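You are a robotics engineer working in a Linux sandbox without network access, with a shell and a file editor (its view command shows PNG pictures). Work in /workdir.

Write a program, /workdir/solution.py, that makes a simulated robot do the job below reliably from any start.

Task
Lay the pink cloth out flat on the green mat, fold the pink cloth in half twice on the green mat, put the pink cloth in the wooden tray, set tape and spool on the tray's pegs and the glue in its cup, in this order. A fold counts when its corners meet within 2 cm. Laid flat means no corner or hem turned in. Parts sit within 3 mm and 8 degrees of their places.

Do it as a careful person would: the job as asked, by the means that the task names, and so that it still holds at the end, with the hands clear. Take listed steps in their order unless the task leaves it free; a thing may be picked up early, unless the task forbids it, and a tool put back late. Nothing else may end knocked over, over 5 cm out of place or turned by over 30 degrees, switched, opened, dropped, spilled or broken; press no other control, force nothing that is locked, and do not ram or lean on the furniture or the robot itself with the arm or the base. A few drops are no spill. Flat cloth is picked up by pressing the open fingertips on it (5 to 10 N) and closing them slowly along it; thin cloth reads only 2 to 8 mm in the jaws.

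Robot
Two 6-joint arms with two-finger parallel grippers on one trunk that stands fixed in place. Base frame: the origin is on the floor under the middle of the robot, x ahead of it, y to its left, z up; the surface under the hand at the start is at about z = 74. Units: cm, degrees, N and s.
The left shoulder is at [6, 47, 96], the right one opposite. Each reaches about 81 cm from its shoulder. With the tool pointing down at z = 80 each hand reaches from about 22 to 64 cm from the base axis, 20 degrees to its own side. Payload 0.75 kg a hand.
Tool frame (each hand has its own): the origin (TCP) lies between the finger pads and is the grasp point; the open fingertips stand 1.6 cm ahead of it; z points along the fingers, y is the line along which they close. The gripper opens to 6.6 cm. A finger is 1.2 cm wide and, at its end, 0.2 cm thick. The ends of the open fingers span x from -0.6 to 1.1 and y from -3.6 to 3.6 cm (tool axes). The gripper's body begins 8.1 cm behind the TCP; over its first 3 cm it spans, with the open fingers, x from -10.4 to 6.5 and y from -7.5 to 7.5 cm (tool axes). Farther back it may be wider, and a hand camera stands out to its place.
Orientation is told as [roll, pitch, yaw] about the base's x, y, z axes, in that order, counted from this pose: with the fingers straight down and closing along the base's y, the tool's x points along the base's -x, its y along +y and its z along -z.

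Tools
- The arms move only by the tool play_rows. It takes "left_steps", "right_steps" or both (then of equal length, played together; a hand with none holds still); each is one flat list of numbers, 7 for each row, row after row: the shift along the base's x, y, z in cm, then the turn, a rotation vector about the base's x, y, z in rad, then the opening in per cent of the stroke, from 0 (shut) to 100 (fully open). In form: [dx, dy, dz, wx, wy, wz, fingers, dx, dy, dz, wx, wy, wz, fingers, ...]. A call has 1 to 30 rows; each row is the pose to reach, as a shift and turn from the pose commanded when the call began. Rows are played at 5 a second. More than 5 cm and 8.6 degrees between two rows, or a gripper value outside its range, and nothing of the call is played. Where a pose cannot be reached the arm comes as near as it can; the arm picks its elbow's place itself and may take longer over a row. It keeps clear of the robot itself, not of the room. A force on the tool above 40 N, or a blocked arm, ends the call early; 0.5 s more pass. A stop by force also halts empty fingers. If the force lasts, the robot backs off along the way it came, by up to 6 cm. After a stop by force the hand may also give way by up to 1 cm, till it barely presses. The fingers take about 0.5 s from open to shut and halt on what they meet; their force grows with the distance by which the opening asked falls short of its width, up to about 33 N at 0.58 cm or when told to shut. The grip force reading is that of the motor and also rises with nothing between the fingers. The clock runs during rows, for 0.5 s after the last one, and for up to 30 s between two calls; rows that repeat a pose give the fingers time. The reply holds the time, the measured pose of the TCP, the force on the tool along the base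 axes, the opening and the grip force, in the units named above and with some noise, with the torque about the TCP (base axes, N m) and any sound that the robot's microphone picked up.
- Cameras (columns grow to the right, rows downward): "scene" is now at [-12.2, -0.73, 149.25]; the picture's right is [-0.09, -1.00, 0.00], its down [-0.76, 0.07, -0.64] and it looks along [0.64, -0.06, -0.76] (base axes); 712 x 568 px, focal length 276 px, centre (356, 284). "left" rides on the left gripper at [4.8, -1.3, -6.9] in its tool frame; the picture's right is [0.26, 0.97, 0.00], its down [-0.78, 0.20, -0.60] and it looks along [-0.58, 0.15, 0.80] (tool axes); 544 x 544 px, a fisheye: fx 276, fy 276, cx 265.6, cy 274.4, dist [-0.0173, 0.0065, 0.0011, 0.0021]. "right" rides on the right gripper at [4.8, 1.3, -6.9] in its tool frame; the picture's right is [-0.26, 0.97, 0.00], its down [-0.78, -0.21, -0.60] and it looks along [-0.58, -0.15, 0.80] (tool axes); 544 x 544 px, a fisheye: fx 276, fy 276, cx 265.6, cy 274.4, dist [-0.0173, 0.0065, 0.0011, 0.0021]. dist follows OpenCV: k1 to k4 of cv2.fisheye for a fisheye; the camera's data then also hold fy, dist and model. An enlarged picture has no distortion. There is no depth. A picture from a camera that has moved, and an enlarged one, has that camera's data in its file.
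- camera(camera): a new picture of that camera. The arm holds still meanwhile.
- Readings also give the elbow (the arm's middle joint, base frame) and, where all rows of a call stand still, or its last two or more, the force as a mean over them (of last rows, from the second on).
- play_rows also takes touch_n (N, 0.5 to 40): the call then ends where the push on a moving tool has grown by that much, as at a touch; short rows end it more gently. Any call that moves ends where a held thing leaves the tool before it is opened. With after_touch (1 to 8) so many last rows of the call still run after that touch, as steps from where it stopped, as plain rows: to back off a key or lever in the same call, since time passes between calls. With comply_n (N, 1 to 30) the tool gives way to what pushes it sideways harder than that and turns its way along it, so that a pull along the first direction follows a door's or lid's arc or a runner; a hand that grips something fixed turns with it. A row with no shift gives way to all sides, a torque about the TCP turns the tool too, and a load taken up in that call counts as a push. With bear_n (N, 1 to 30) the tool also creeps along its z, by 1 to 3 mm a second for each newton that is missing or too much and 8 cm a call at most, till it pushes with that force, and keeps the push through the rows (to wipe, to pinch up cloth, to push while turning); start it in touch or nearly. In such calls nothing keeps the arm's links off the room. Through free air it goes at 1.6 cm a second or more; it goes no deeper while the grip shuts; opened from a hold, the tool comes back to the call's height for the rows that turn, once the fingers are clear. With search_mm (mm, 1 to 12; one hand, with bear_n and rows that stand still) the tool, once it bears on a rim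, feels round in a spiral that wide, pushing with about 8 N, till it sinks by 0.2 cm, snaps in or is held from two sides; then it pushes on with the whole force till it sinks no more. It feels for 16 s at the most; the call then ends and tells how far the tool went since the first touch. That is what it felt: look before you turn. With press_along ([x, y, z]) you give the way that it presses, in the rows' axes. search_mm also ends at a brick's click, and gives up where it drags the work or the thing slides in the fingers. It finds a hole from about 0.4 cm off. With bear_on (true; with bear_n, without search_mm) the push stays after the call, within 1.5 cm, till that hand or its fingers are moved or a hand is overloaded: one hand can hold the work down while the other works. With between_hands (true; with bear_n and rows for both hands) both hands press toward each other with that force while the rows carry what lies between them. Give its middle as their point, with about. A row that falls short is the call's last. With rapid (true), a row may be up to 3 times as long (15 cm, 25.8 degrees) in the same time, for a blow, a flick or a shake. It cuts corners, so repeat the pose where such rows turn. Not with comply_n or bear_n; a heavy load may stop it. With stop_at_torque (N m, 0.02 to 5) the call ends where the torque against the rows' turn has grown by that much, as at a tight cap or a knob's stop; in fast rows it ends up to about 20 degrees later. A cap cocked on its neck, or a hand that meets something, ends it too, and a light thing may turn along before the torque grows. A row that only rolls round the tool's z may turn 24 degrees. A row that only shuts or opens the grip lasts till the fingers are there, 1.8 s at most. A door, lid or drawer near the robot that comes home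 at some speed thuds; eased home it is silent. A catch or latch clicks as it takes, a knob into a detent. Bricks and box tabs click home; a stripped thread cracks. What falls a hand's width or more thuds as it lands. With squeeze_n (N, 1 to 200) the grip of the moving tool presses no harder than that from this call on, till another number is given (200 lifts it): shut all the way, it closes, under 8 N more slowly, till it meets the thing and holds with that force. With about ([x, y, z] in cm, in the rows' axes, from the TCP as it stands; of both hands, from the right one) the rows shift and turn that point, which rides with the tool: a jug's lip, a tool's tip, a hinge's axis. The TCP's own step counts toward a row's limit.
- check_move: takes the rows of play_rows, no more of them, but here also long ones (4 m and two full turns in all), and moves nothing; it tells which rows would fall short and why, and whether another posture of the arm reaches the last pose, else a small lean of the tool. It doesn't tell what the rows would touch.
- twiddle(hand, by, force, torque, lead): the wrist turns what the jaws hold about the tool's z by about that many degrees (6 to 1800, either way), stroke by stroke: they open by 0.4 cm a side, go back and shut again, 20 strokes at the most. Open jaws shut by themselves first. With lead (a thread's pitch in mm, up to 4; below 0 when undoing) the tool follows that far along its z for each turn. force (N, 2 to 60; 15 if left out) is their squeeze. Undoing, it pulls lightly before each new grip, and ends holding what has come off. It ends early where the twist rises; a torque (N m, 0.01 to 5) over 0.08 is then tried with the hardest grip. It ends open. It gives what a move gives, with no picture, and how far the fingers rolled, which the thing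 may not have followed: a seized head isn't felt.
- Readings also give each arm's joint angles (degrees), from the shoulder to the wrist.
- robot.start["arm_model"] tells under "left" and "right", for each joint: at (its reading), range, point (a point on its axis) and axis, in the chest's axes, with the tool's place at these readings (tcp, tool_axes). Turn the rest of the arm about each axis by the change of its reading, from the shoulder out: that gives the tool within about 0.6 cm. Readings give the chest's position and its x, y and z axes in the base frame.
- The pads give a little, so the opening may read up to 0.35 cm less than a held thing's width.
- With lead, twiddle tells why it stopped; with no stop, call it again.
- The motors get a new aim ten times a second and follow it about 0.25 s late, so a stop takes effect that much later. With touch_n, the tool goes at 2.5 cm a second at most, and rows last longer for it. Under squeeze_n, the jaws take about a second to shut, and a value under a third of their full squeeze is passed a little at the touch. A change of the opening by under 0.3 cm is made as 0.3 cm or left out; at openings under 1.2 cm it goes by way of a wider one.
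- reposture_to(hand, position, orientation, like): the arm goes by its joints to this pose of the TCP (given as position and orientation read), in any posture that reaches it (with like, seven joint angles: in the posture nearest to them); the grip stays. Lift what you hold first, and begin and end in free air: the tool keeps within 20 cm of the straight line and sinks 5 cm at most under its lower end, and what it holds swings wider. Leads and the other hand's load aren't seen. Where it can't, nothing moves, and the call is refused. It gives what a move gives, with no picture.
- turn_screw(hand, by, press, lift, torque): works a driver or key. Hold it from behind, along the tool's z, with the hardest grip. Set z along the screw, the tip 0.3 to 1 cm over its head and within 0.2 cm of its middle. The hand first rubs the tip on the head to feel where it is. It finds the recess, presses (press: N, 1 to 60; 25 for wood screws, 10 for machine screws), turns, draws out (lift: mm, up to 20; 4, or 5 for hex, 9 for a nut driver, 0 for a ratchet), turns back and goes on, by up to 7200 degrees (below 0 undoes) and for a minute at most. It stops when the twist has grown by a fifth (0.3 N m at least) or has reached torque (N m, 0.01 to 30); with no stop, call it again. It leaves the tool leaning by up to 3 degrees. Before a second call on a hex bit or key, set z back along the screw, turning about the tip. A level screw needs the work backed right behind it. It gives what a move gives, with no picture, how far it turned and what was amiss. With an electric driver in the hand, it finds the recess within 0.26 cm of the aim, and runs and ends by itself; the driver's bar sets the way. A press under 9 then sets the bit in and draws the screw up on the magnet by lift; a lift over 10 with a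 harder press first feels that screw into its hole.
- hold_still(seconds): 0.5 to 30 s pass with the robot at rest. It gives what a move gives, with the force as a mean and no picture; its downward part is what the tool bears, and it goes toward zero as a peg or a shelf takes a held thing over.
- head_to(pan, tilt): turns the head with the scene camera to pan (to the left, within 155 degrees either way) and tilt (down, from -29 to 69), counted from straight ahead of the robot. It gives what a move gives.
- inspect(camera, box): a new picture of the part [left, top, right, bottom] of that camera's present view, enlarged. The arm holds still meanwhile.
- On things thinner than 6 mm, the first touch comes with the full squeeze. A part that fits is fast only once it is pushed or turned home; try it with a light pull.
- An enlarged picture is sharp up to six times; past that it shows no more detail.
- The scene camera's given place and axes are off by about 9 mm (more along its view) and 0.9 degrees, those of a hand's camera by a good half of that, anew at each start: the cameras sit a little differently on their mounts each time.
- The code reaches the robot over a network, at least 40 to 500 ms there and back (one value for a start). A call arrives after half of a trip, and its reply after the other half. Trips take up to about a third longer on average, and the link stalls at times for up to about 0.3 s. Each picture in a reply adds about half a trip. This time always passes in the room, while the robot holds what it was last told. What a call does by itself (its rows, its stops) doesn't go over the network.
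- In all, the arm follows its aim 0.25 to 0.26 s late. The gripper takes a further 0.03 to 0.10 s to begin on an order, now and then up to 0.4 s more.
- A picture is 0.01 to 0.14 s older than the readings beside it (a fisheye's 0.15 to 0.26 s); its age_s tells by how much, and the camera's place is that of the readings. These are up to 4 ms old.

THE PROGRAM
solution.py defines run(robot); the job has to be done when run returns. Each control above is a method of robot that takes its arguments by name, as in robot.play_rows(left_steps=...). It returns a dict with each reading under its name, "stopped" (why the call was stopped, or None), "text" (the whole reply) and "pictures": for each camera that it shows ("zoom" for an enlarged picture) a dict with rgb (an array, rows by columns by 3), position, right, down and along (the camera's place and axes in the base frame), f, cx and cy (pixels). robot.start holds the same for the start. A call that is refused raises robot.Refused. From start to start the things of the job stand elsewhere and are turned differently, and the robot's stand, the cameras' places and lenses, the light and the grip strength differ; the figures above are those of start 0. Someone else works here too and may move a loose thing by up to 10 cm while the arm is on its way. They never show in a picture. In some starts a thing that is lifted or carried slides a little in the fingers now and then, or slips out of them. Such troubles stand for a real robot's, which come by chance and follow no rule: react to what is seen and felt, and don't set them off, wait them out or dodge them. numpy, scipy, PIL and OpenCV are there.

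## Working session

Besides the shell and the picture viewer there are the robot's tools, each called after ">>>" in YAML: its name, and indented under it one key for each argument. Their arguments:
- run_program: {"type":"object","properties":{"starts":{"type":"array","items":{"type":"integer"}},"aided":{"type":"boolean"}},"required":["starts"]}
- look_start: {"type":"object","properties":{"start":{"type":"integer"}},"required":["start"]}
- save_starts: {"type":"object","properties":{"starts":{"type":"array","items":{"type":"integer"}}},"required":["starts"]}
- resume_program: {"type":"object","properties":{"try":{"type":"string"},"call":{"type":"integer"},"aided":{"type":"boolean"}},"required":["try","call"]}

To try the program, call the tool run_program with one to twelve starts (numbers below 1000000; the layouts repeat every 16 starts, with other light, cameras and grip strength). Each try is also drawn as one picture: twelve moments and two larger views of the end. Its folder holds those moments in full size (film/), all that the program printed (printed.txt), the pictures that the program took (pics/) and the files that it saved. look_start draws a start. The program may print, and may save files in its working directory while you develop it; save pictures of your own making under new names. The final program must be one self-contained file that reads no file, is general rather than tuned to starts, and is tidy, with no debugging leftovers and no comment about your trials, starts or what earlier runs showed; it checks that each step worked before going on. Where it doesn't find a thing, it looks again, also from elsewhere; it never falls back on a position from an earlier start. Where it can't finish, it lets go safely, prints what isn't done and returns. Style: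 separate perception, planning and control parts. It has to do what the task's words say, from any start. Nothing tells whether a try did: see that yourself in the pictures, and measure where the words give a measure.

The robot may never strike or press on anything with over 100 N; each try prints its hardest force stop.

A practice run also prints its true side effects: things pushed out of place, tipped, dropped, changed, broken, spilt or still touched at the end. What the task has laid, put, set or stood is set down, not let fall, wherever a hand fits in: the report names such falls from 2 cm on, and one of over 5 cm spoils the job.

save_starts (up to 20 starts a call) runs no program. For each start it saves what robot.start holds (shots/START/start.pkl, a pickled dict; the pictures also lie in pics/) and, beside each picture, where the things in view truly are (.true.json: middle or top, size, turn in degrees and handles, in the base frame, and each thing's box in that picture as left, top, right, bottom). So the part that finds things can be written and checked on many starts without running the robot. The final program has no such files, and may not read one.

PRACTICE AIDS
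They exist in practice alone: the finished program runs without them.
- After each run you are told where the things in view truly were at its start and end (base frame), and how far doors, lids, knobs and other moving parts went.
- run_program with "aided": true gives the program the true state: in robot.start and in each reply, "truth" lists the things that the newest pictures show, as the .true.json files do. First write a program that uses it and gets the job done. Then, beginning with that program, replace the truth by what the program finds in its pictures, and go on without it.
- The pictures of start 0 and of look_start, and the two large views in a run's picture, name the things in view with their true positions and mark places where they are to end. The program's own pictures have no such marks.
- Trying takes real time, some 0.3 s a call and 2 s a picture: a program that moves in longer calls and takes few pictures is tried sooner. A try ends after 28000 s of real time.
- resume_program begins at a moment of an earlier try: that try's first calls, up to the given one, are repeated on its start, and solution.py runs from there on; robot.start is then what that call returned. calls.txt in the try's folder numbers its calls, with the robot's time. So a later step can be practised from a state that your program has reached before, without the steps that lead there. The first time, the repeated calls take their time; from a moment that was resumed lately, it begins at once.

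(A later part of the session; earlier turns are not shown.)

```bash
cd /workdir; cat src/50_plan.py src/55_part_plan.py src/60_control.py
```

```text
# ======================================================================== planning: cloth

class Style(NamedTuple):
    """A way to pinch at a corner: the fingers' opening, and the hand's headings less the corner's bisector."""
    width: float
    swings: tuple
    both_on_cloth: bool


ALONG_HEMS = Style(6.0, (0, 20, -20, 45, -45, 180, 135, -135, 90, -90), True)
ACROSS_EDGE = Style(6.0, (90, -90, 70, -70, 110, -110), False)
AT_TIP = Style(5.0, ACROSS_EDGE.swings, False)


class Pinch(NamedTuple):
    """Fingertips pressed on the cloth round a point; the hand slides along while they shut.

    swing is the hand's heading less the direction in which the cloth leaves it, and inset the
    length of each hem that the grip takes up.
    """
    place: Place
    middle: np.ndarray
    width: float
    swing: float = 0.0
    inset: float = 0.0
    slide: np.ndarray = np.zeros(2)


def pinch_at(arm, middle, heading, width=6.0):
    """The pinch whose fingertips' lowest edge is at this point, or None if it is out of reach."""
    tilt = arm.level_tilt(at(middle, MAT_Z + 3.0), heading)
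    if tilt is None or abs(arm.spin(middle, heading)) > Arm.MOST_SPIN:
        return None
    edge = turn("ZY", [heading, -tilt]) @ TOOL_DOWN @ [0.55 * np.clip(tilt / 6.0, -1.0, 1.0), 0.0, 0.0]
    return Pinch(Place(at(middle, MAT_Z) - edge, heading, tilt), middle, width)


def plan_pinch(arm, corner, style):
    """The best pinch next to a corner, or None.

    The fingers close across the corner's bisector with both tips on the cloth, or along it
    with the outer tip just off the cloth.
    """
    half_angle = math.radians(np.clip(corner.angle, 70.0, 140.0) / 2)
    options = []
    for rank, swing in enumerate(style.swings):
        along, across = np.abs(toward(swing))[::-1] * style.width / 2
        if style.both_on_cloth:
            depth = along + across / math.tan(half_angle) + 0.85 / math.sin(half_angle)
            slide = np.zeros(2)
        else:
            depth, slide = along - 0.8, 0.3 * style.width * corner.inward
        pinch = pinch_at(arm, corner.xy + depth * corner.inward, bearing(corner.inward) + swing, style.width)
        if pinch:
            cost = 10.0 * (rank // 2) + abs(pinch.place.tilt) + abs(wrap(pinch.place.heading)) / 20.0
            inset = (depth + along + across) / math.sqrt(2)
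            options.append((cost, rank, pinch._replace(swing=swing, inset=inset, slide=slide)))
    return min(options)[2] if options else None


def heap_corners(outline):
    """Corners of a heap; sharp ones that stand out come first."""
    return sorted(outline.corners(150.0), key=lambda c: max(c.angle, 55.0) - 3.0 * norm(c.xy - outline.middle))


def shoulders(outline, grip, sign):
    """Where the folds that run from a held corner meet the far hems; first that on the trail's side of this sign."""
    points = outline.points - grip
    length = np.linalg.norm(points, axis=1)
    aside = sign * cross2(unit(points[length.argmax()]), points)
    usable = (length > 24.0) & (length < CLOTH + 1.0)
    return [outline.farthest(lambda _: np.where(usable, way * aside + 0.15 * length, -99.0)) for way in (1, -1)]


def trailing_corners(outline, grip, other):
    """Corners of a cloth laid down from two hands; those next to the first hand's corner come first."""
    along = unit(other - grip)
    depth = np.abs(cross2(along, outline.points - grip))

    def rank(corner):
        offset = corner.xy - grip
        return (-abs(cross2(along, offset)) + 0.35 * (offset @ along) + max(corner.angle - 100.0, 0.0) / 15.0
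                + 2.0 * max(norm(offset) - CLOTH - 1.0, 0.0))

    corners = [c for c in outline.corners(155.0) if norm(c.xy - grip) > 19.0
               and abs(cross2(along, c.xy - grip)) > 0.6 * depth.max()]
    return sorted(corners, key=rank)


def share_hems(outline, arms, avoid=None):
    """For each hem within reach, which hand takes which end.

    Clear hems and near ones come first, and one that faces the bearing to avoid comes later.
    """
    shares = []
    for hem in find_hems(outline) if outline.area > 0.55 * CLOTH ** 2 else ():
        facing = wrap(bearing(hem.second.xy - hem.first.xy) - 90.0)
        ends = dict(zip(SIDES, (hem.second, hem.first) if abs(facing) < 50.0 else (hem.first, hem.second)))
        if all(plan_pinch(arms[side], end, AT_TIP) for side, end in ends.items()):
            avoided = avoid is not None and abs(wrap(facing - avoid)) < 45.0
            shares.append((hem.doubt + 1.5 * (abs(facing) < 135.0) + 2.0 * avoided, ends))
    return [ends for _, ends in sorted(shares, key=lambda share: share[0])]


def spot_on_mat(mat, handy, half_size):
    """The middle, nearest to a handy point, for a thing that is to lie well within the mat."""
    room = MAT_HALF - 2.5 - np.asarray(half_size)
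    return mat.to_base(np.clip(mat.to_local(handy), -room, room))


def scoop_place(arm, point, inward, roll, width):
    """The hand, leaning back, with its lower fingertip just over the table before this point of an edge."""
    place = Place(at(point - 1.3 * inward, MAT_Z + 0.7), bearing(inward) - 90.0, 0.0, roll)
    R = arm.rotation(place)
    return place.moved(R[:, 1] * np.sign(R[2, 1]) * width / 2 + 0.6 * abs(R[2, 0]) * UP)


# ======================================================================== planning: parts

class Room:
    """What stands about the tray, for telling how clear of it a hand and its load stay."""
    DECK = (19.3, 83.6)          # the robot's own deck ends at this x, and is this high

    def __init__(self, arm, tray, standing):
        self.arm, self.tray = arm, tray
        self.posts = [(foot, part.radius, foot[2] + part.height) for part, foot in standing.items()]
        self.posts += [(tray.to_base(part.seat), radius, TRAY_Z + part.lip) for part, radius in zip(PARTS, (1.2, 0.5, 2.3))]
        self.posts.append((arm.shoulder, 9.0, arm.shoulder[2]))

    def clearance(self, points):
        z = points[:, 2]
        gaps = [np.maximum(np.linalg.norm(points[:, :2] - xy[:2], axis=1) - radius, z - top) for xy, radius, top in self.posts]
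        gaps.append(np.maximum(np.abs(self.tray.to_local(points)).max(1) - TRAY_HALF, z - TRAY_RIM_Z))
        gaps.append(np.maximum(points[:, 0] - self.DECK[0], z - self.DECK[1]))
        return float(np.min(gaps))

    def hand_clearance(self, place, opening):
        fingers = [(x * (0.65 + 0.28 * h), side * (opening / 2 + thick * min(0.25 + 0.38 * h, 2.6)), -h)
                   for h in (0.0, 1.2, 2.5, 4.0, 6.0, 8.0) for x in (-1, 0, 1) for side in (-1, 1) for thick in (0, 1)]
        body = [(x, y * half, -9.7) for x, half in ((-10.7, 3.0), (-7.0, 4.0), (-3.0, 7.5), (0.0, 7.5), (3.0, 7.5))
                for y in (-1.0, -0.5, 0.0, 0.5, 1.0)]
        camera = [(x, y, -7.5) for x in (4.0, 6.2) for y in (-3.0, 0.0, 3.0)]
        return self.clearance(place.p + np.array(fingers + body + camera) @ self.arm.rotation(place).T)

    def grasp(self, part, foot):
        """The grasp from above that stays clearest, is little tilted and needs little turning afterwards."""
        def merit(place):
            clearance = min(self.hand_clearance(place.moved(rise * UP), grasp_opening(part)) for rise in (0.0, 2.0, 4.0))
            return min(clearance, 1.3) - abs(place.tilt) / 60.0 - abs(place.heading - self.tray.yaw) / 200.0

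        places = [Place(foot + part.grip * UP, heading, tilt) for heading in range(-105, 106, 15) for tilt in (0, -10, -20)]
        return max(places, key=merit)

    def route(self, part, start, end):
        """Places that take a held part round whatever stands between, staying low for as long as they can."""
        def clearance(path):
            ring = np.array([at(part.radius * toward(a), z - part.grip) for a in range(0, 360, 30) for z in (0.0, part.height)])
            places = [Place(*(np.add(m, u * np.subtract(n, m)) for m, n in zip(a, b)))
                      for a, b in zip([start] + path, path) for u in np.linspace(0.1, 1.0, 10)]
            return min(min(self.clearance(place.p + ring), self.hand_clearance(place, 2 * part.radius)) for place in places)

        way, options = unit((end.p - start.p)[:2]), []
        for level, aside, back in itertools.product((0.0, 1.5, 7.0), (0.0, 4.0, -4.0, 8.0, -8.0), (5.5, 11.0)):
            via = end._replace(p=at(end.p[:2] - back * way + aside * way[::-1] * [-1, 1], end.p[2] + level))
            for rise in (start.p[2] + 1.3, via.p[2]):
                path = [start.at_height(rise), via._replace(heading=(start.heading + end.heading) / 2), end.moved(level * UP), end]
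                options.append((clearance(path[:3]), path))
                if options[-1][0] > 0.3:
                    return path
        return max(options, key=lambda option: option[0])[1]


def grasp_opening(part):
    return min(2 * part.radius + 1.7, STROKE)

# ======================================================================== control

class Rig:
    """Moves the hands in true coordinates and takes calibrated pictures."""

    def __init__(self, robot):
        self.robot, self.reply = robot, robot.start
        self.arms = {side: Arm(side, robot.start) for side in SIDES}
        self.lag = {side: np.zeros(6) for side in SIDES}
        self.opening = {side: STROKE for side in SIDES}
        self.empty = {side: 0.0 for side in SIDES}
        self.aim = {}
        for side, arm in self.arms.items():
            p, R = arm.read_pose(robot.start)
            self.aim[side] = Place(p + R @ TIPS, bearing(-R[:, 0]))
        self.scene = self.given_scene = View(robot.start["pictures"]["scene"])
        self.mat = None

    # ---- readings

    def joints(self, side):
        arm = self.arms[side]
        return arm.inverse(*arm.read_pose(self.reply))

    def pose(self, side):
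        return self.arms[side].true_pose(self.joints(side))

    def place(self, side):
        return self.aim[side]._replace(p=self.tips(side))

    def tips(self, side):
        p, R = self.pose(side)
        return p + R @ TIPS

    def width(self, side):
        return self.reply[side + "_width"]

    # ---- pictures

    def scene_view(self, points):
        """An enlarged picture of the scene camera that shows these points."""
        pixels = self.scene.pixels(points)
        size = np.array(self.scene.rgb.shape[1::-1])
        box = np.r_[np.clip(pixels.min(0), 0, size - 20), np.clip(pixels.max(0), 20, size)]
        reply = self.robot.inspect(camera="scene", box=[int(v) for v in box])
        return View(reply["pictures"]["zoom"]).posed(self.scene.p, self.scene.R)

    def table_view(self, centre, half, height=5.0):
        half = np.broadcast_to(half, 2)
        return self.scene_view([at(centre[:2] + half * [i, j], z) for i in (-1, 1) for j in (-1, 1)
                                for z in (TABLE_Z, TABLE_Z + height)])

    def hand_view(self, side, learn=False):
        """A hand camera's picture; with learn, the mat in it also refines the arm's model."""
        arm = self.arms[side]
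        view = View(self.robot.camera(camera=side)["pictures"][side])
        if learn:
            guess = arm.corrected(view)
            located = locate_on_mat(guess, self.mat)
            if located and (len(arm.sightings) < 3 or norm(located.p - guess.p) < 1.0):
                if len(arm.tip_rays) < 5 and self.width(side) > STROKE - 0.1:
                    arm.learn_fingertips(view)
                arm.learn(view, located)
        return arm.corrected(view)

    def find_tray(self, park=True):
        """The tray's frame; it stands to the right of the mat."""
        centre = self.mat.to_base([0.0, -38.0])
        for half in ((28.0, 30.0), (36.0, 42.0)):
            tray = find_tray(self.table_view(centre, half, 10.0), centre)
            if tray is not None:
                return tray
            if park:
                self.go("right", self.rest_place("right").moved([-6.0, -14.0, 6.0]))
        raise Trouble("the tray is not in view")

    # ---- motion

    def _leg(self, starts, ends, speed):
        """Joint readings for the rows of one straight leg, the same number for each hand."""
        spins = {s: [self.arms[s].spin(e.p, e.heading) for e in (starts[s], ends[s])] for s in ends}
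        size = max(max(norm(ends[s].p - starts[s].p), abs(spins[s][1] - spins[s][0]) / 3,
                       norm(np.subtract(ends[s][2:], starts[s][2:])) / 3) for s in ends)
        shares = np.linspace(0.0, 1.0, 2 + int(size / 1.5))
        tracks, effort = {}, np.full(len(shares) - 1, 1e-6)
        for side, end in ends.items():
            arm, start, track = self.arms[side], starts[side], []
            for u in shares:
                p = start.p + u * (end.p - start.p)
                heading = arm.azimuth(p) + np.interp(u, (0, 1), spins[side])
                lean = start[2:] + u * np.subtract(end[2:], start[2:])
                track.append(arm.joints_for(Place(p, heading, *lean)))
            tracks[side] = np.unwrap(track, axis=0)
            p, R = arm.forward(tracks[side])
            turns = np.linalg.norm(turn_vector(R[1:] @ R[:-1].transpose(0, 2, 1)), axis=1)
            effort = np.max([effort, np.linalg.norm(np.diff(p, axis=0), axis=1) / speed, np.degrees(turns) / 6.8], 0)
        run = np.r_[0.0, np.cumsum(effort)]
        marks = np.linspace(0.0, run[-1], math.ceil(run[-1]) + 1)
        return {s: np.array([np.interp(marks, run, joint) for joint in t.T]).T for s, t in tracks.items()}

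    def _commands(self, side, track):
        """Commanded joints for a track, led ahead of it by each joint's friction band."""
        now = self.joints(side)
        fade = np.clip(1.0 - np.arange(len(track)) / min(len(track) - 1, 6), 0.0, 1.0)[:, None]
        track = track + fade * (now - track[0])
        lags, anchor = [self.lag[side]], now.copy()
        for q in track[1:]:
            moves = np.abs(q - anchor) > 0.001
            lags.append(np.where(moves, np.sign(q - anchor) * Arm.FRICTION, lags[-1]))
            anchor[moves] = q[moves]
        self.lag[side] = lags[-1]
        return track + np.array(lags)

    def follow(self, paths, speed=3.6, settle=0, opening=None, may_stop=False, **options):
        """Moves one or both hands through lists of places; speed is in cm a row."""
        starts, legs = {side: self.place(side) for side in paths}, []
        for ends in zip(*paths.values()):
            ends = dict(zip(paths, ends))
            legs.append(self._leg(starts, ends, speed))
            starts = ends
        poses = {}
        for side in paths:
            track = np.vstack([legs[0][side][:1]] + [leg[side][1:] for leg in legs])
            poses[side] = self._commands(side, track)
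            self.aim[side] = starts[side]
            if opening is not None:
                self.opening[side] = opening
        while self._too_long(poses).any():
            gaps = np.nonzero(self._too_long(poses))[0]
            poses = {s: np.insert(q, gaps + 1, (q[gaps] + q[gaps + 1]) / 2, 0) for s, q in poses.items()}
        poses = {s: self.arms[s].forward(np.vstack([q] + [q[-1:]] * settle)) for s, q in poses.items()}
        count = len(next(iter(poses.values()))[0]) - 1
        bounds = np.linspace(0, count, math.ceil(count / 30) + 1).round().astype(int)
        for first, last in zip(bounds[:-1], bounds[1:]):
            rows = {side: np.c_[p[first + 1:last + 1] - p[first], turn_vector(R[first + 1:last + 1] @ R[first].T),
                                np.full(last - first, self.opening[side])] for side, (p, R) in poses.items()}
            stopped = self.play(rows, **options)
            if stopped:
                for side in paths:
                    self.lag[side] = np.zeros(6)
                    self.aim[side] = self.place(side)._replace(heading=bearing(self.pose(side)[1][:, 1]) - 90.0)
                if may_stop:
                    return stopped
                raise Trouble(stopped)
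        return None

    def _too_long(self, commands):
        long = False
        for side, q in commands.items():
            p, R = self.arms[side].forward(q)
            turns = np.linalg.norm(turn_vector(R[1:] @ R[:-1].transpose(0, 2, 1)), axis=1)
            long = long | (np.linalg.norm(np.diff(p, axis=0), axis=1) > 4.9) | (np.degrees(turns) > 8.4)
        return long

    def play(self, rows, **options):
        """Plays rows whose last column is the opening in cm; returns why it stopped, if it did."""
        scale = [1, 1, 1, 1, 1, 1, 100.0 / STROKE]
        steps = {side + "_steps": [round(float(v), 5) for v in (np.asarray(r) * scale).ravel()]
                 for side, r in rows.items()}
        self.reply = self.robot.play_rows(**steps, **options)
        return self.reply["stopped"]

    def go(self, side, *places, **options):
        return self.follow({side: places}, **options)

    def reach(self, side, place, tolerance, tries=3, speed=2.0):
        """Goes to a place and corrects until the hand is there."""
        for _ in range(tries):
            if norm(self.tips(side) - place.p) < tolerance:
                break
            self.go(side, place, settle=1, speed=speed)

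    def home_in(self, side, place, tolerance):
        """Comes down to a place the same way each time, so that the joints' friction repeats, till it is met."""
        back = 0.8 * toward(self.arms[side].azimuth(place.p) + 140.0)
        via = place.moved(at(back, 1.0))._replace(roll=place.roll + 1.5)
        for _ in range(4):
            self.go(side, via, place, speed=0.7, settle=1)
            if norm(self.tips(side) - place.p) < tolerance:
                break

    def sink(self, side, depth, **options):
        """Goes slowly straight down, with no allowance for joints that turn round."""
        depths = np.linspace(0.0, depth, 2 + int(depth / 0.2))[1:]
        return self.play({side: [[0, 0, -d, 0, 0, 0, self.opening[side]] for d in depths]}, **options)

    def fingers(self, sides, *openings, **options):
        """Works the fingers through these openings while the hands stand still."""
        for side in sides:
            self.opening[side] = openings[-1]
        return self.play({side: [[0, 0, 0, 0, 0, 0, w] for w in openings] for side in sides}, **options)

    def rest_place(self, side):
        p = at(self.arms[side].shoulder[:2] + 27.0 * toward(-SIGN[side] * 8.0), 102.0)
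        return Place(p, self.arms[side].azimuth(p))

    def park(self, *sides):
        """Lifts open hands and takes them out of the scene camera's way."""
        raised = {s: self.place(s).at_height(max(self.tips(s)[2], 86.0)) for s in sides}
        self.follow({s: [raised[s], self.rest_place(s)] for s in sides})

    def look_closely(self, spots):
        """Pictures of the hand cameras, each from where it sees its spot clear of the fingers."""
        paths = {}
        for side, spot in spots.items():
            above = spot.moved(self.arms[side].rotation(spot.moved(9.0 * UP)) @ [-3.5, 0.0, -9.5])
            now = self.place(side)
            level = max(above.p[2], TABLE_Z + 12.0)
            paths[side] = [now.at_height(max(now.p[2], level)), above.at_height(level + 1.0), above]
        self.follow(paths, opening=STROKE, settle=2)
        return {side: self.hand_view(side, learn=True) for side in spots}

    def clear_of_fingers(self, side, view, points):
        """Which points a hand's camera sees well, on its own side of the fingertips."""
        p, R = self.pose(side)
        normal = np.cross(R[:, 1], p + R @ [TIP_CORNER_X + 0.4, 0.0, TIP_AHEAD] - view.p)
        rays = points - view.p
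        ahead = rays @ view.R[:, 2] / np.linalg.norm(rays, axis=-1)
        return (rays @ normal * (normal @ R[:, 0]) > 0) & (ahead > math.cos(0.92))

    def press(self, slides, force, opening=None):
        """Presses the fingertips on the table; then the hands slide along it while the fingers go to this opening."""
        steps = 2 if max(map(norm, slides.values())) < 0.1 else 7
        shares = np.r_[np.zeros(12), np.linspace(0.0, 1.0, steps + 1)[1:], np.ones(2 if steps > 2 else 0)]
        rows = {}
        for side, slide in slides.items():
            before = self.opening[side]
            self.opening[side] = before if opening is None else opening
            widths = before + shares * (self.opening[side] - before)
            rows[side] = np.c_[np.outer(shares, slide), np.zeros((len(shares), 4)), widths]
        return self.play(rows, bear_n=force, press_along=[0, 0, -1])

    def pinch(self, pinches, force=6.0, exact=False):
        """Presses the open fingertips on the cloth and shuts them along it.

        With exact, the hands first set down again until the fingertips stand just where they should.
        """
        above = {}
        for side, pinch in pinches.items():
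            radial = pinch.middle - self.arms[side].shoulder[:2]
            drift = unit(radial) * np.interp(norm(radial), (30.0, 48.0), (0.0, 0.35))
            above[side] = pinch.place.moved(at(-drift, 0.6))
            self.opening[side] = pinch.width
        for _ in range(4):
            self.follow({s: [p.moved(3.0 * UP), p] for s, p in above.items()}, speed=2.0, settle=1)
            if not exact:
                for side, place in above.items():
                    self.reach(side, place, 0.4, tries=1)
                break
            self.press({side: np.zeros(2) for side in above}, force)
            misses = {side: (self.tips(side) - pinches[side].place.p)[:2] for side in above}
            above = {side: place.moved(at(-0.85 * misses[side], 0.0)) for side, place in above.items()
                     if norm(misses[side]) > 0.45 or abs(misses[side] @ toward(place.heading + 90.0)) > 0.15}
            if not above:
                break
        self.press({side: pinch.slide for side, pinch in pinches.items()}, force, 0.0)

    def holds(self, side):
        return self.opening[side] == 0.0 and self.width(side) > self.empty[side] + 0.105

    def let_go_safely(self):
        """Lowers what the hands hold until it is borne, opens them and takes them away."""
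        try:
            for side in SIDES:
                if self.holds(side):
                    self.go(side, self.place(side).at_height(TABLE_Z + 1.5), speed=1.0, touch_n=8.0, may_stop=True)
            self.fingers(SIDES, STROKE)
            self.park(*SIDES)
        except (Trouble, self.robot.Refused) as trouble:
            print("could not take the hands away:", trouble)

    # ---- calibration

    def calibrate(self):
        """Ties the scene camera and both arms to the mat, whose lines give true poses."""
        self.follow({side: [self.rest_place(side)] for side in SIDES}, opening=0.0, settle=3)
        self.empty = {side: self.width(side) for side in SIDES}
        self.scene = self.given_scene = View(self.robot.camera(camera="scene")["pictures"]["scene"])
        mat = find_mat(self.scene)
        if mat is None:
            raise Trouble("the mat is not in view")
        view = self.table_view(mat.origin, MAT_HALF + 4.0, 0.0)
        mat = find_mat(view) or mat
        fit = fit_grid(view, mat.yaw, rough=False)
        if fit is not None:
            R, phase, height = fit
            view = view.posed(at(view.p, MAT_Z + height), turn("z", mat.yaw) @ R)
            mat = mat._replace(origin=(find_mat(view) or mat).origin)
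            mat = mat._replace(origin=mat.to_base(wrap(mat.to_local(view.p) - phase, 2.0)))
            self.scene = self.scene.posed(view.p, view.R)
        self.mat = mat
        near = ((-15, 16, 86, 0), (-14, 17, 82, 55), (6, 17, 83, -10), (-3, 4, 84, -35))
        turns = {"left": (0, 1, 2, 3), "right": (3, 2, 1, 0)}
        for step in range(4):
            paths = {}
            for side in SIDES:
                x, y, z, spin = near[turns[side][step]]
                p = at(mat.to_base([x, SIGN[side] * y]), z)
                paths[side] = [Place(p, self.arms[side].azimuth(p) + SIGN[side] * spin)]
            self.follow(paths, opening=STROKE, settle=2)
            for side in SIDES:
                self.hand_view(side, learn=True)
        if min(len(arm.sightings) for arm in self.arms.values()) < 2:
            raise Trouble("the hand cameras do not see the mat")
```

```bash
cd /workdir; cat src/70_spread.py src/75_fold.py
```

```text
# ======================================================================== the job: cloth

class ClothHands:
    """Finds the cloth, pinches it up and lets go of it."""

    def __init__(self, rig):
        self.rig = rig
        self.grips = {}

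    def holding(self):
        return [side for side in SIDES if self.rig.holds(side)]

    def look(self):
        """The cloth's outline; where it is missing or cut off, the free hands leave and the view widens."""
        rig, centre = self.rig, np.array([47.0, 12.0])
        outline = find_cloth(rig.table_view(centre, (27.0, 48.0)), centre, 60.0)
        if outline is None or np.abs(outline.points - centre)[:, 1].max() > 47.0:
            rig.park(*[side for side in SIDES if side not in self.holding()])
            outline = find_cloth(rig.table_view(centre * [1, 0], (40.0, 75.0)), centre * [1, 0], 75.0)
        if outline is None:
            raise Trouble("the cloth is not in view")
        return outline

    def look_closely(self, outline, spots):
        """For each hand, the outline with the part about its spot as that hand's camera sees it."""
        views = self.rig.look_closely(spots)
        return {side: refine_cloth(outline, view, lambda p: self.rig.clear_of_fingers(side, view, p))
                for side, view in views.items()}

    def release(self, *sides, park=True):
        if sides:
            self.rig.fingers(sides, ALONG_HEMS.width)
            if park:
                self.rig.park(*sides)

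    def put_down(self):
        """Lowers whatever the hands still hold, and lets go of it."""
        rig, held = self.rig, self.holding()
        if any(rig.tips(side)[2] > MAT_Z + 5.0 for side in held):
            rig.follow({side: [rig.place(side).at_height(MAT_Z + 4.0)] for side in held}, may_stop=True)
        self.release(*SIDES)

    def lift(self, sides, height):
        """Lifts hands that have just shut on the cloth; tells whether they all hold it."""
        rig = self.rig
        rig.follow({side: [rig.place(side).moved(height * UP)] for side in sides}, speed=1.5, may_stop=True)
        return all(rig.holds(side) for side in sides)


class Pair:
    """Two grips on the cloth, which move like the ends of one bar so that the cloth is never twisted.

    The bar's way is the bearing from the right hand to the left one.
    """

    def __init__(self, rig):
        self.rig = rig
        left, right = (rig.tips(side)[:2] for side in SIDES)
        self.middle, self.way, self.span = (left + right) / 2, bearing(left - right), norm(left - right)
        self.headings = {side: rig.aim[side].heading - self.way for side in SIDES}
        self.tilts = {side: 0.0 for side in SIDES}
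        self.square = 90.0 + rig.mat.yaw

    def has_ahead(self, outline):
        """Whether the cloth lies on the bar's right, which is ahead once the bar is square."""
        return cross2(toward(self.way), outline.points.mean(0) - self.middle) < 0

    def places(self, middle, height, way=None, lean=(0.0, 0.0)):
        """The hands' places; lean is the level direction, in degrees long, in which the fingers are rolled."""
        way = self.square if way is None else way
        places = {}
        for side in SIDES:
            heading = self.headings[side] + way
            p = at(middle + SIGN[side] * toward(way) * self.span / 2, MAT_Z + height)
            places[side] = self.rig.arms[side].allowed(Place(p, heading, self.tilts[side], toward(heading + 90.0) @ lean))
        return places

    def follow(self, *steps, **options):
        self.rig.follow({side: [step[side] for step in steps] for side in SIDES}, **options)

    def hang(self, middle, height):
        """Lifts the cloth clear of the table and turns the bar square to the mat."""
        turning = wrap(self.square - self.way)
        steps = [self.places(self.middle + u * (middle - self.middle), np.interp(u, (0, 1), (12.0, height)),
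                             self.way + u * turning) for u in (0.35, 0.7, 1.0)]
        self.follow({side: self.rig.place(side).moved(7.0 * UP) for side in SIDES}, *steps, settle=1)

    def stretch(self, most):
        """Draws the hands apart until the cloth between them is taut, or this long."""
        rig = self.rig
        for side in 3 * SIDES:
            before = self.span
            if before > most - 1.0:
                break
            rig.fingers([side], *[0.0] * 10, bear_n=2.0, press_along=[0, SIGN[side], 0])
            self.span = norm(rig.tips("left") - rig.tips("right"))
            if self.span - before < 1.2:
                self.span -= 0.8
                break
        self.span = min(self.span, most)

    def lay(self, start, top, end):
        """Lowers the hanging cloth along a slope, so that it trails behind the hands."""
        back = unit(start - end)
        self.follow(self.places(start, top), settle=4)
        self.follow(self.places(start - 2.0 * back, top - 3.5), self.places(end + 10.0 * back, 6.5),
                    self.places(end, 2.5), speed=2.5)


class Spreader(ClothHands):
    """Opens the cloth out by hanging it from corners and laying it down as a trail."""

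    def __init__(self, rig):
        super().__init__(rig)
        self.misses = 0          # pinches in a row that caught nothing
        self.trails = 0          # lays from one hand since the last fresh start
        self.relays = 0          # lays from a hem since the last fresh start
        self.near_misses = 0     # lays that left the cloth nearly flat
        self.held_hem = None     # the bearing that the hem held last faces

    def run(self):
        """Works on the cloth until it lies flat on the mat; returns how it lies."""
        self.rig.park(*SIDES)
        for _ in range(45):
            try:
                held = self.holding()
                if len(held) == 1:
                    self.open_from_corner(held[0])
                elif held:
                    self.put_down()
                else:
                    sheet = Sheet(self.look(), self.rig.mat)
                    if self.is_flat(sheet):
                        return sheet
                    self.work_on(sheet.outline)
            except Trouble as trouble:
                print("spreading:", trouble)
                if len(self.holding()) == 1:
                    self.release(OTHER[self.holding()[0]])
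                else:
                    self.put_down()
        raise Trouble("the cloth does not lie flat")

    def is_flat(self, sheet):
        """Every pinch leaves a crease, so that small flaws count for less after several lays."""
        flaw, limit = sheet.flaw_as_open(), min(1.0 + 0.12 * self.near_misses, 1.5)
        self.near_misses += flaw < 2.0
        return flaw < limit and sheet.extent < MAT_HALF

    def work_on(self, outline):
        hems = share_hems(outline, self.rig.arms, self.held_hem)
        if hems and self.misses < 3 and self.relays < 4:
            self.lay_from_hem(outline, hems[self.misses // 2 % len(hems)])
        else:
            self.relays, self.trails, self.held_hem = 0, 0, None
            corners = heap_corners(outline)
            side = "left" if corners[0].xy[1] > 0 else "right"
            self.take_one_of(side, outline, corners, [ALONG_HEMS])

    def take(self, outline, corners, style):
        """Pinches up these corners, one a hand, where the hands' cameras find them; tells whether all are held."""
        arms = self.rig.arms
        pinches = {side: plan_pinch(arms[side], corner, style) for side, corner in corners.items()}
        spots = {side: pinches[side].place._replace(p=at(c.xy + c.inward, MAT_Z)) for side, c in corners.items()}
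        for side, close in self.look_closely(outline, spots).items():
            corner = close and close.corner_like(corners[side])
            if not corner:
                return False
            pinches[side] = plan_pinch(arms[side], corner, style) or pinches[side]
        self.rig.pinch(pinches)
        self.grips.update(pinches)
        return self.lift(pinches, 2.5)

    def take_one_of(self, side, outline, corners, styles):
        """Tries the corner and the style whose turn it is; after a miss the hand is taken away."""
        options = [(c, style) for c in corners for style in styles if plan_pinch(self.rig.arms[side], c, style)]
        if options:
            corner, style = options[self.misses % len(options)]
            if self.take(outline, {side: corner}, style):
                self.misses = 0
                return True
        self.misses += 1
        self.release(side)
        return False

    def trail(self, side):
        """Hangs the cloth from one hand and lays it down behind that hand."""
        rig, sign = self.rig, SIGN[side]
        top, low = np.array([27.0, -sign * 13.0, 121.0]), np.array([62.0, sign * 20.0, MAT_Z + 3.0])
        heading = bearing(top - low) + self.grips[side].swing
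        top, low = (rig.arms[side].allowed(Place(p, heading)) for p in (top, low))
        rig.go(side, rig.place(side).at_height(max(rig.tips(side)[2], 100.0)), top, settle=3)
        rig.go(side, low.moved(at(3.0 * unit((top.p - low.p)[:2]), 0.5)), low, speed=3.0)
        self.trails += 1

    def open_from_corner(self, keeper):
        """From one grip: a short trail passes its tip to the other hand, a long one leads to a whole hem."""
        rig, picker = self.rig, OTHER[keeper]
        self.trail(keeper)
        outline, grip = self.look(), rig.tips(keeper)[:2]
        tip = outline.farthest(lambda p: np.linalg.norm(p - grip, axis=1))
        if outline.depth(grip) < -12.0:
            self.release(keeper)
        elif norm(tip.xy - grip) < (CLOTH + 2.5, CLOTH - 1.0, CLOTH - 5.0)[min(self.trails, 3) - 1]:
            self.release(keeper)
            self.take_one_of(picker, outline, [tip], [AT_TIP, ALONG_HEMS])
        else:
            outline = self.join(picker, outline, lambda o: shoulders(o, grip, SIGN[keeper]), [ACROSS_EDGE])
            self.lay_from_side(keeper, outline)

    def join(self, picker, outline, find, styles):
        """The free hand takes one of the corners that find picks; returns the outline it was taken from."""
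        self.misses = 0
        while not self.take_one_of(picker, outline, find(outline), styles):
            if self.misses > 2:
                self.release(*SIDES)
                raise Trouble("the second hand found no hold")
            outline = self.look()
        return outline

    def lay_from_side(self, keeper, outline):
        """Lays the cloth from a corner and a point on a far hem, which bares the corner next to the held one."""
        rig, picker, pair = self.rig, OTHER[keeper], Pair(self.rig)
        if not pair.has_ahead(outline):
            y = 1.5 + SIGN[keeper] * (14.5 - pair.span / 2)
            pair.hang(np.array([30.0, y]), CLOTH + 3.0)
            pair.lay(np.array([26.0, y]), CLOTH + 3.0, np.array([64.0, y]))
            outline, grip, other = self.look(), rig.tips(keeper)[:2], rig.tips(picker)[:2]
            if any(ends["left"].xy[0] + ends["right"].xy[0] < 2 * (grip[0] - 22.0) for ends in share_hems(outline, rig.arms)):
                self.held_hem = 0.0
                self.release(*SIDES)
                return
            self.release(picker, park=False)
            outline = self.join(picker, outline, lambda o: trailing_corners(o, grip, other), [AT_TIP, ALONG_HEMS])
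        self.lay_flat(outline)

    def lay_from_hem(self, outline, ends):
        if self.take(outline, ends, AT_TIP):
            self.misses, self.relays = 0, self.relays + 1
            self.lay_flat(outline)
        else:
            self.misses += 1
            self.release(*SIDES)

    def lay_flat(self, outline):
        """Lays the cloth from one whole hem onto its place; the corners are let go while the hands draw outward."""
        rig, pair = self.rig, Pair(self.rig)
        ahead = 1.0 if pair.has_ahead(outline) else -1.0
        trail, middle = ahead * toward(rig.mat.yaw), spot_on_mat(rig.mat, (45.5, -2.0), CLOTH / 2)
        insets = np.array([self.grips[side].inset for side in SIDES])
        top = CLOTH - insets.min() + 2.5
        pair.headings = {side: self.grips[side].swing - ahead * (90.0 + SIGN[side] * 45.0) for side in SIDES}
        pair.hang(middle, top + 0.5)
        pair.stretch(CLOTH - insets.sum() + 0.5)
        start = np.array([74.0, middle[1] + 3.0] if ahead > 0 else [24.0, middle[1]])
        pair.lay(start, top, middle - trail * (CLOTH / 2 - insets.mean()))
        outward = {side: at(3.0 * (SIGN[side] * toward(pair.square) - trail), 0.0) for side in SIDES}
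        pair.follow({side: rig.place(side).moved(outward[side]) for side in SIDES}, speed=1.1, opening=4.0)
        rig.park(*SIDES)
        self.held_hem = bearing(-trail)


class Folder(ClothHands):
    """Folds the cloth by taking it up at both ends of the crease, so that its halves hang together."""
    HANG = CLOTH / 2 - 3.0       # from the fingertips to the hems
    HALF_WAY = 14.0              # from the first grip on the second crease to the other one

    def __init__(self, rig, patience):
        super().__init__(rig)
        self.patience = patience

    def checked(self, folds):
        sheet = Sheet(self.look(), self.rig.mat)
        if sheet.flaw_as_folded(folds) > self.patience or sheet.extent > MAT_HALF:
            raise Trouble(f"fold {folds} does not lie true")
        return sheet

    def take_edges(self, sheet, edges, inset, facing):
        """Pinches up the middles of these edges, one a hand, with the hands facing inward (1) or outward (-1)."""
        rig = self.rig
        pinches = {side: pinch_at(rig.arms[side], sheet.edge_middle(k) + inset * sheet.inwards[k],
                                  bearing(facing * sheet.inwards[k])) for side, k in edges.items()}
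        if not all(pinches.values()):
            raise Trouble("the cloth is out of reach")
        closer = self.look_closely(sheet.outline, {side: pinch.place for side, pinch in pinches.items()})
        if any(close is None or abs(close.depth(pinches[side].middle) - inset) > 1.0 for side, close in closer.items()):
            return False
        rig.pinch(pinches, exact=True)
        return self.lift(pinches, 1.5)

    def take_crease(self, sheet, edges, inset, facing):
        for _ in range(3):
            if self.take_edges(sheet, edges, inset, facing):
                return
            self.release(*edges)
            before, sheet = sheet, Sheet(self.look(), self.rig.mat)
            if np.abs(sheet.sides - before.sides).max() > 1.0:
                break
        raise Trouble("the crease could not be picked up")

    def lay(self, pair, way, end, back, drag):
        """Hangs the cloth up, and lays it down toward end, dragging it that far so that its layers lie taut."""
        rig, lean = self.rig, 28.0 * back
        pair.follow(pair.places(pair.middle, self.HANG + 3.8, pair.way),
                    pair.places(end + (self.HANG + drag) * back, self.HANG + 2.5, way), speed=2.5, settle=3)
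        pair.follow(pair.places(end + (drag + 1.5) * back, 3.8, way, lean), pair.places(end, 1.1, way, lean),
                    speed=2.0, settle=1)
        rig.fingers(SIDES, 2.5)
        pair.follow(*[{side: rig.place(side).moved(at(-2.5 * back, rise)) for side in SIDES} for rise in (2.5, 8.0)], speed=1.5)
        rig.park(*SIDES)

    def fold_once(self, sheet):
        """The crease runs from left to right and ends up on the far side."""
        mat = self.rig.mat
        self.take_crease(sheet, {"left": 0, "right": 2}, 1.6, 1.0)
        pair, ahead = Pair(self.rig), toward(mat.yaw)
        middle = spot_on_mat(mat, (40.5, -5.5), (CLOTH / 4, CLOTH / 2))
        self.lay(pair, pair.square, middle + ahead * (CLOTH / 4 - 1.5), -ahead, 6.0)
        return self.checked(1)

    def fold_again(self, strip):
        """The right hand lifts the middle of the first crease; the left one shuts on the ridge that this raises."""
        rig = self.rig
        self.take_crease(strip, {"right": 3}, 0.9, -1.0)
        rig.go("right", rig.place("right").at_height(MAT_Z + 6.0), speed=1.5, settle=2)
        grip = rig.tips("right")[:2]
        along = unit(Sheet(self.look(), rig.mat).middles[1] - grip)
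        ridge = Place(at(grip + (self.HALF_WAY - 0.5) * along, MAT_Z + 0.8), bearing(-along), 28.0)
        rig.go("left", *[ridge.moved(at(3.0 * along, rise)) for rise in (14.0, 6.0)], opening=STROKE, settle=1)
        rig.go("left", ridge, speed=1.5, settle=1)
        rig.reach("left", ridge, 0.25)
        if rig.fingers(["left"], *np.linspace(5.5, 0.0, 6), 0.0):
            rig.fingers(["left"], 0.0, 0.0)
        if len(self.holding()) < 2:
            raise Trouble("the ridge is not in both hands")
        pair = Pair(rig)
        pair.span, pair.tilts = self.HALF_WAY + 0.8, {side: rig.aim[side].tilt for side in SIDES}
        pair.follow(pair.places(pair.middle, 8.0, pair.way), speed=2.5)
        back = toward(70.0)
        middle = spot_on_mat(rig.mat, (42.5, -7.2), CLOTH / 3)
        self.lay(pair, 160.0, middle - back * (CLOTH / 4 - 1.5), back, 10.0)
        return self.checked(2)


class Stower(ClothHands):
    """Scoops up the folded cloth by its crease and draws it into the tray, with the right hand."""
    SIDE = "right"
    ROLL = 30.0

    def run(self, packet, patience):
        rig = self.rig
        for _ in range(4):
            tray = rig.find_tray()
            try:
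                if self.scoop(packet):
                    self.draw_into(tray)
            except Trouble as trouble:
                print("stowing:", trouble)
            self.put_down()
            tray = rig.find_tray()
            outline = find_cloth(rig.table_view(tray.origin, 22.0), tray.origin, 22.0, TRAY_Z + 0.4)
            if outline is not None and Sheet(outline, tray).extent < TRAY_HALF - 0.5:
                if Sheet(outline, tray).flaw_as_folded(2) < patience + 0.3:
                    return
            packet = Sheet(self.look(), rig.mat)
            if np.abs(tray.to_local(packet.outline.points)).max(1).min() < TRAY_HALF + 4.0:
                self.fetch(packet.outline, tray)
                break
            if packet.flaw_as_folded(2) > patience:
                break
        raise Trouble("the cloth does not lie folded in the tray")

    def scoop(self, packet):
        rig, side = self.rig, self.SIDE
        point, inward = packet.edge_middle(2), packet.inwards[2]
        place = scoop_place(rig.arms[side], point, inward, self.ROLL, 3.5)
        close = self.look_closely(packet.outline, {side: Place(at(point, MAT_Z), place.heading)})[side]
        if close is None or abs(close.depth(point)) > 1.0:
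            return False
        rig.go(side, place.moved(6.0 * UP), place, opening=3.5, settle=2)
        rig.reach(side, place, 0.3, tries=1)
        rig.press({side: 4.2 * inward}, 2.0)
        if rig.fingers([side], 2.0, 1.0, 0.0, 0.0):
            rig.fingers([side], 0.0, 0.0)
        return self.lift([side], 2.0)

    def draw_into(self, tray):
        """The cloth trails on the table and over the rim, so that its layers stay together."""
        rig, side = self.rig, self.SIDE

        def place(x, y, z):
            return Place(at(tray.to_base([x, y]), z), tray.yaw, 0.0, self.ROLL)

        high = MAT_Z + 7.0
        rig.go(side, rig.place(side).at_height(high), place(1.0, 25.0, high), speed=2.0)
        tray = fit_tray(rig.table_view(tray.to_base([-16.0, 0.0]), 20.0), tray) or rig.find_tray(park=False)
        rig.go(side, place(1.0, 13.0, high), speed=2.0)
        low = place(1.0, -7.25, TRAY_Z + 1.3)
        rig.go(side, place(1.0, -0.25, TRAY_Z + 4.8), low, speed=1.5, settle=1)
        rig.fingers([side], 2.0)
        rig.go(side, place(1.0, -9.25, TRAY_Z + 2.8), place(1.0, -10.75, TRAY_Z + 6.3), place(1.0, -10.75, TRAY_Z + 13.0),
               speed=1.0)

    def fetch(self, outline, tray):
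        """Takes a cloth that lies badly in or by the tray back to the mat."""
        rig, side = self.rig, self.SIDE
        spots = np.mgrid[-7.0:7.1:1.0, -7.0:30.1:1.0].reshape(2, -1).T
        spots = tray.to_base(spots[np.abs(spots[:, 1] - TRAY_HALF) > 5.0])
        spot = max(spots, key=outline.depth)
        pinch = pinch_at(rig.arms[side], spot, tray.yaw)
        if pinch is None or outline.depth(spot) < 0.0:
            return
        rig.go(side, pinch.place.moved(10.0 * UP))
        rig.pinch({side: pinch._replace(place=pinch.place.moved(0.6 * UP))})
        if self.lift([side], 28.0):
            over_mat = Place(at(rig.mat.origin, MAT_Z + 28.0), tray.yaw)
            rig.go(side, over_mat, over_mat.moved([0.0, -10.0, -24.0]), may_stop=True)
        self.put_down()
```

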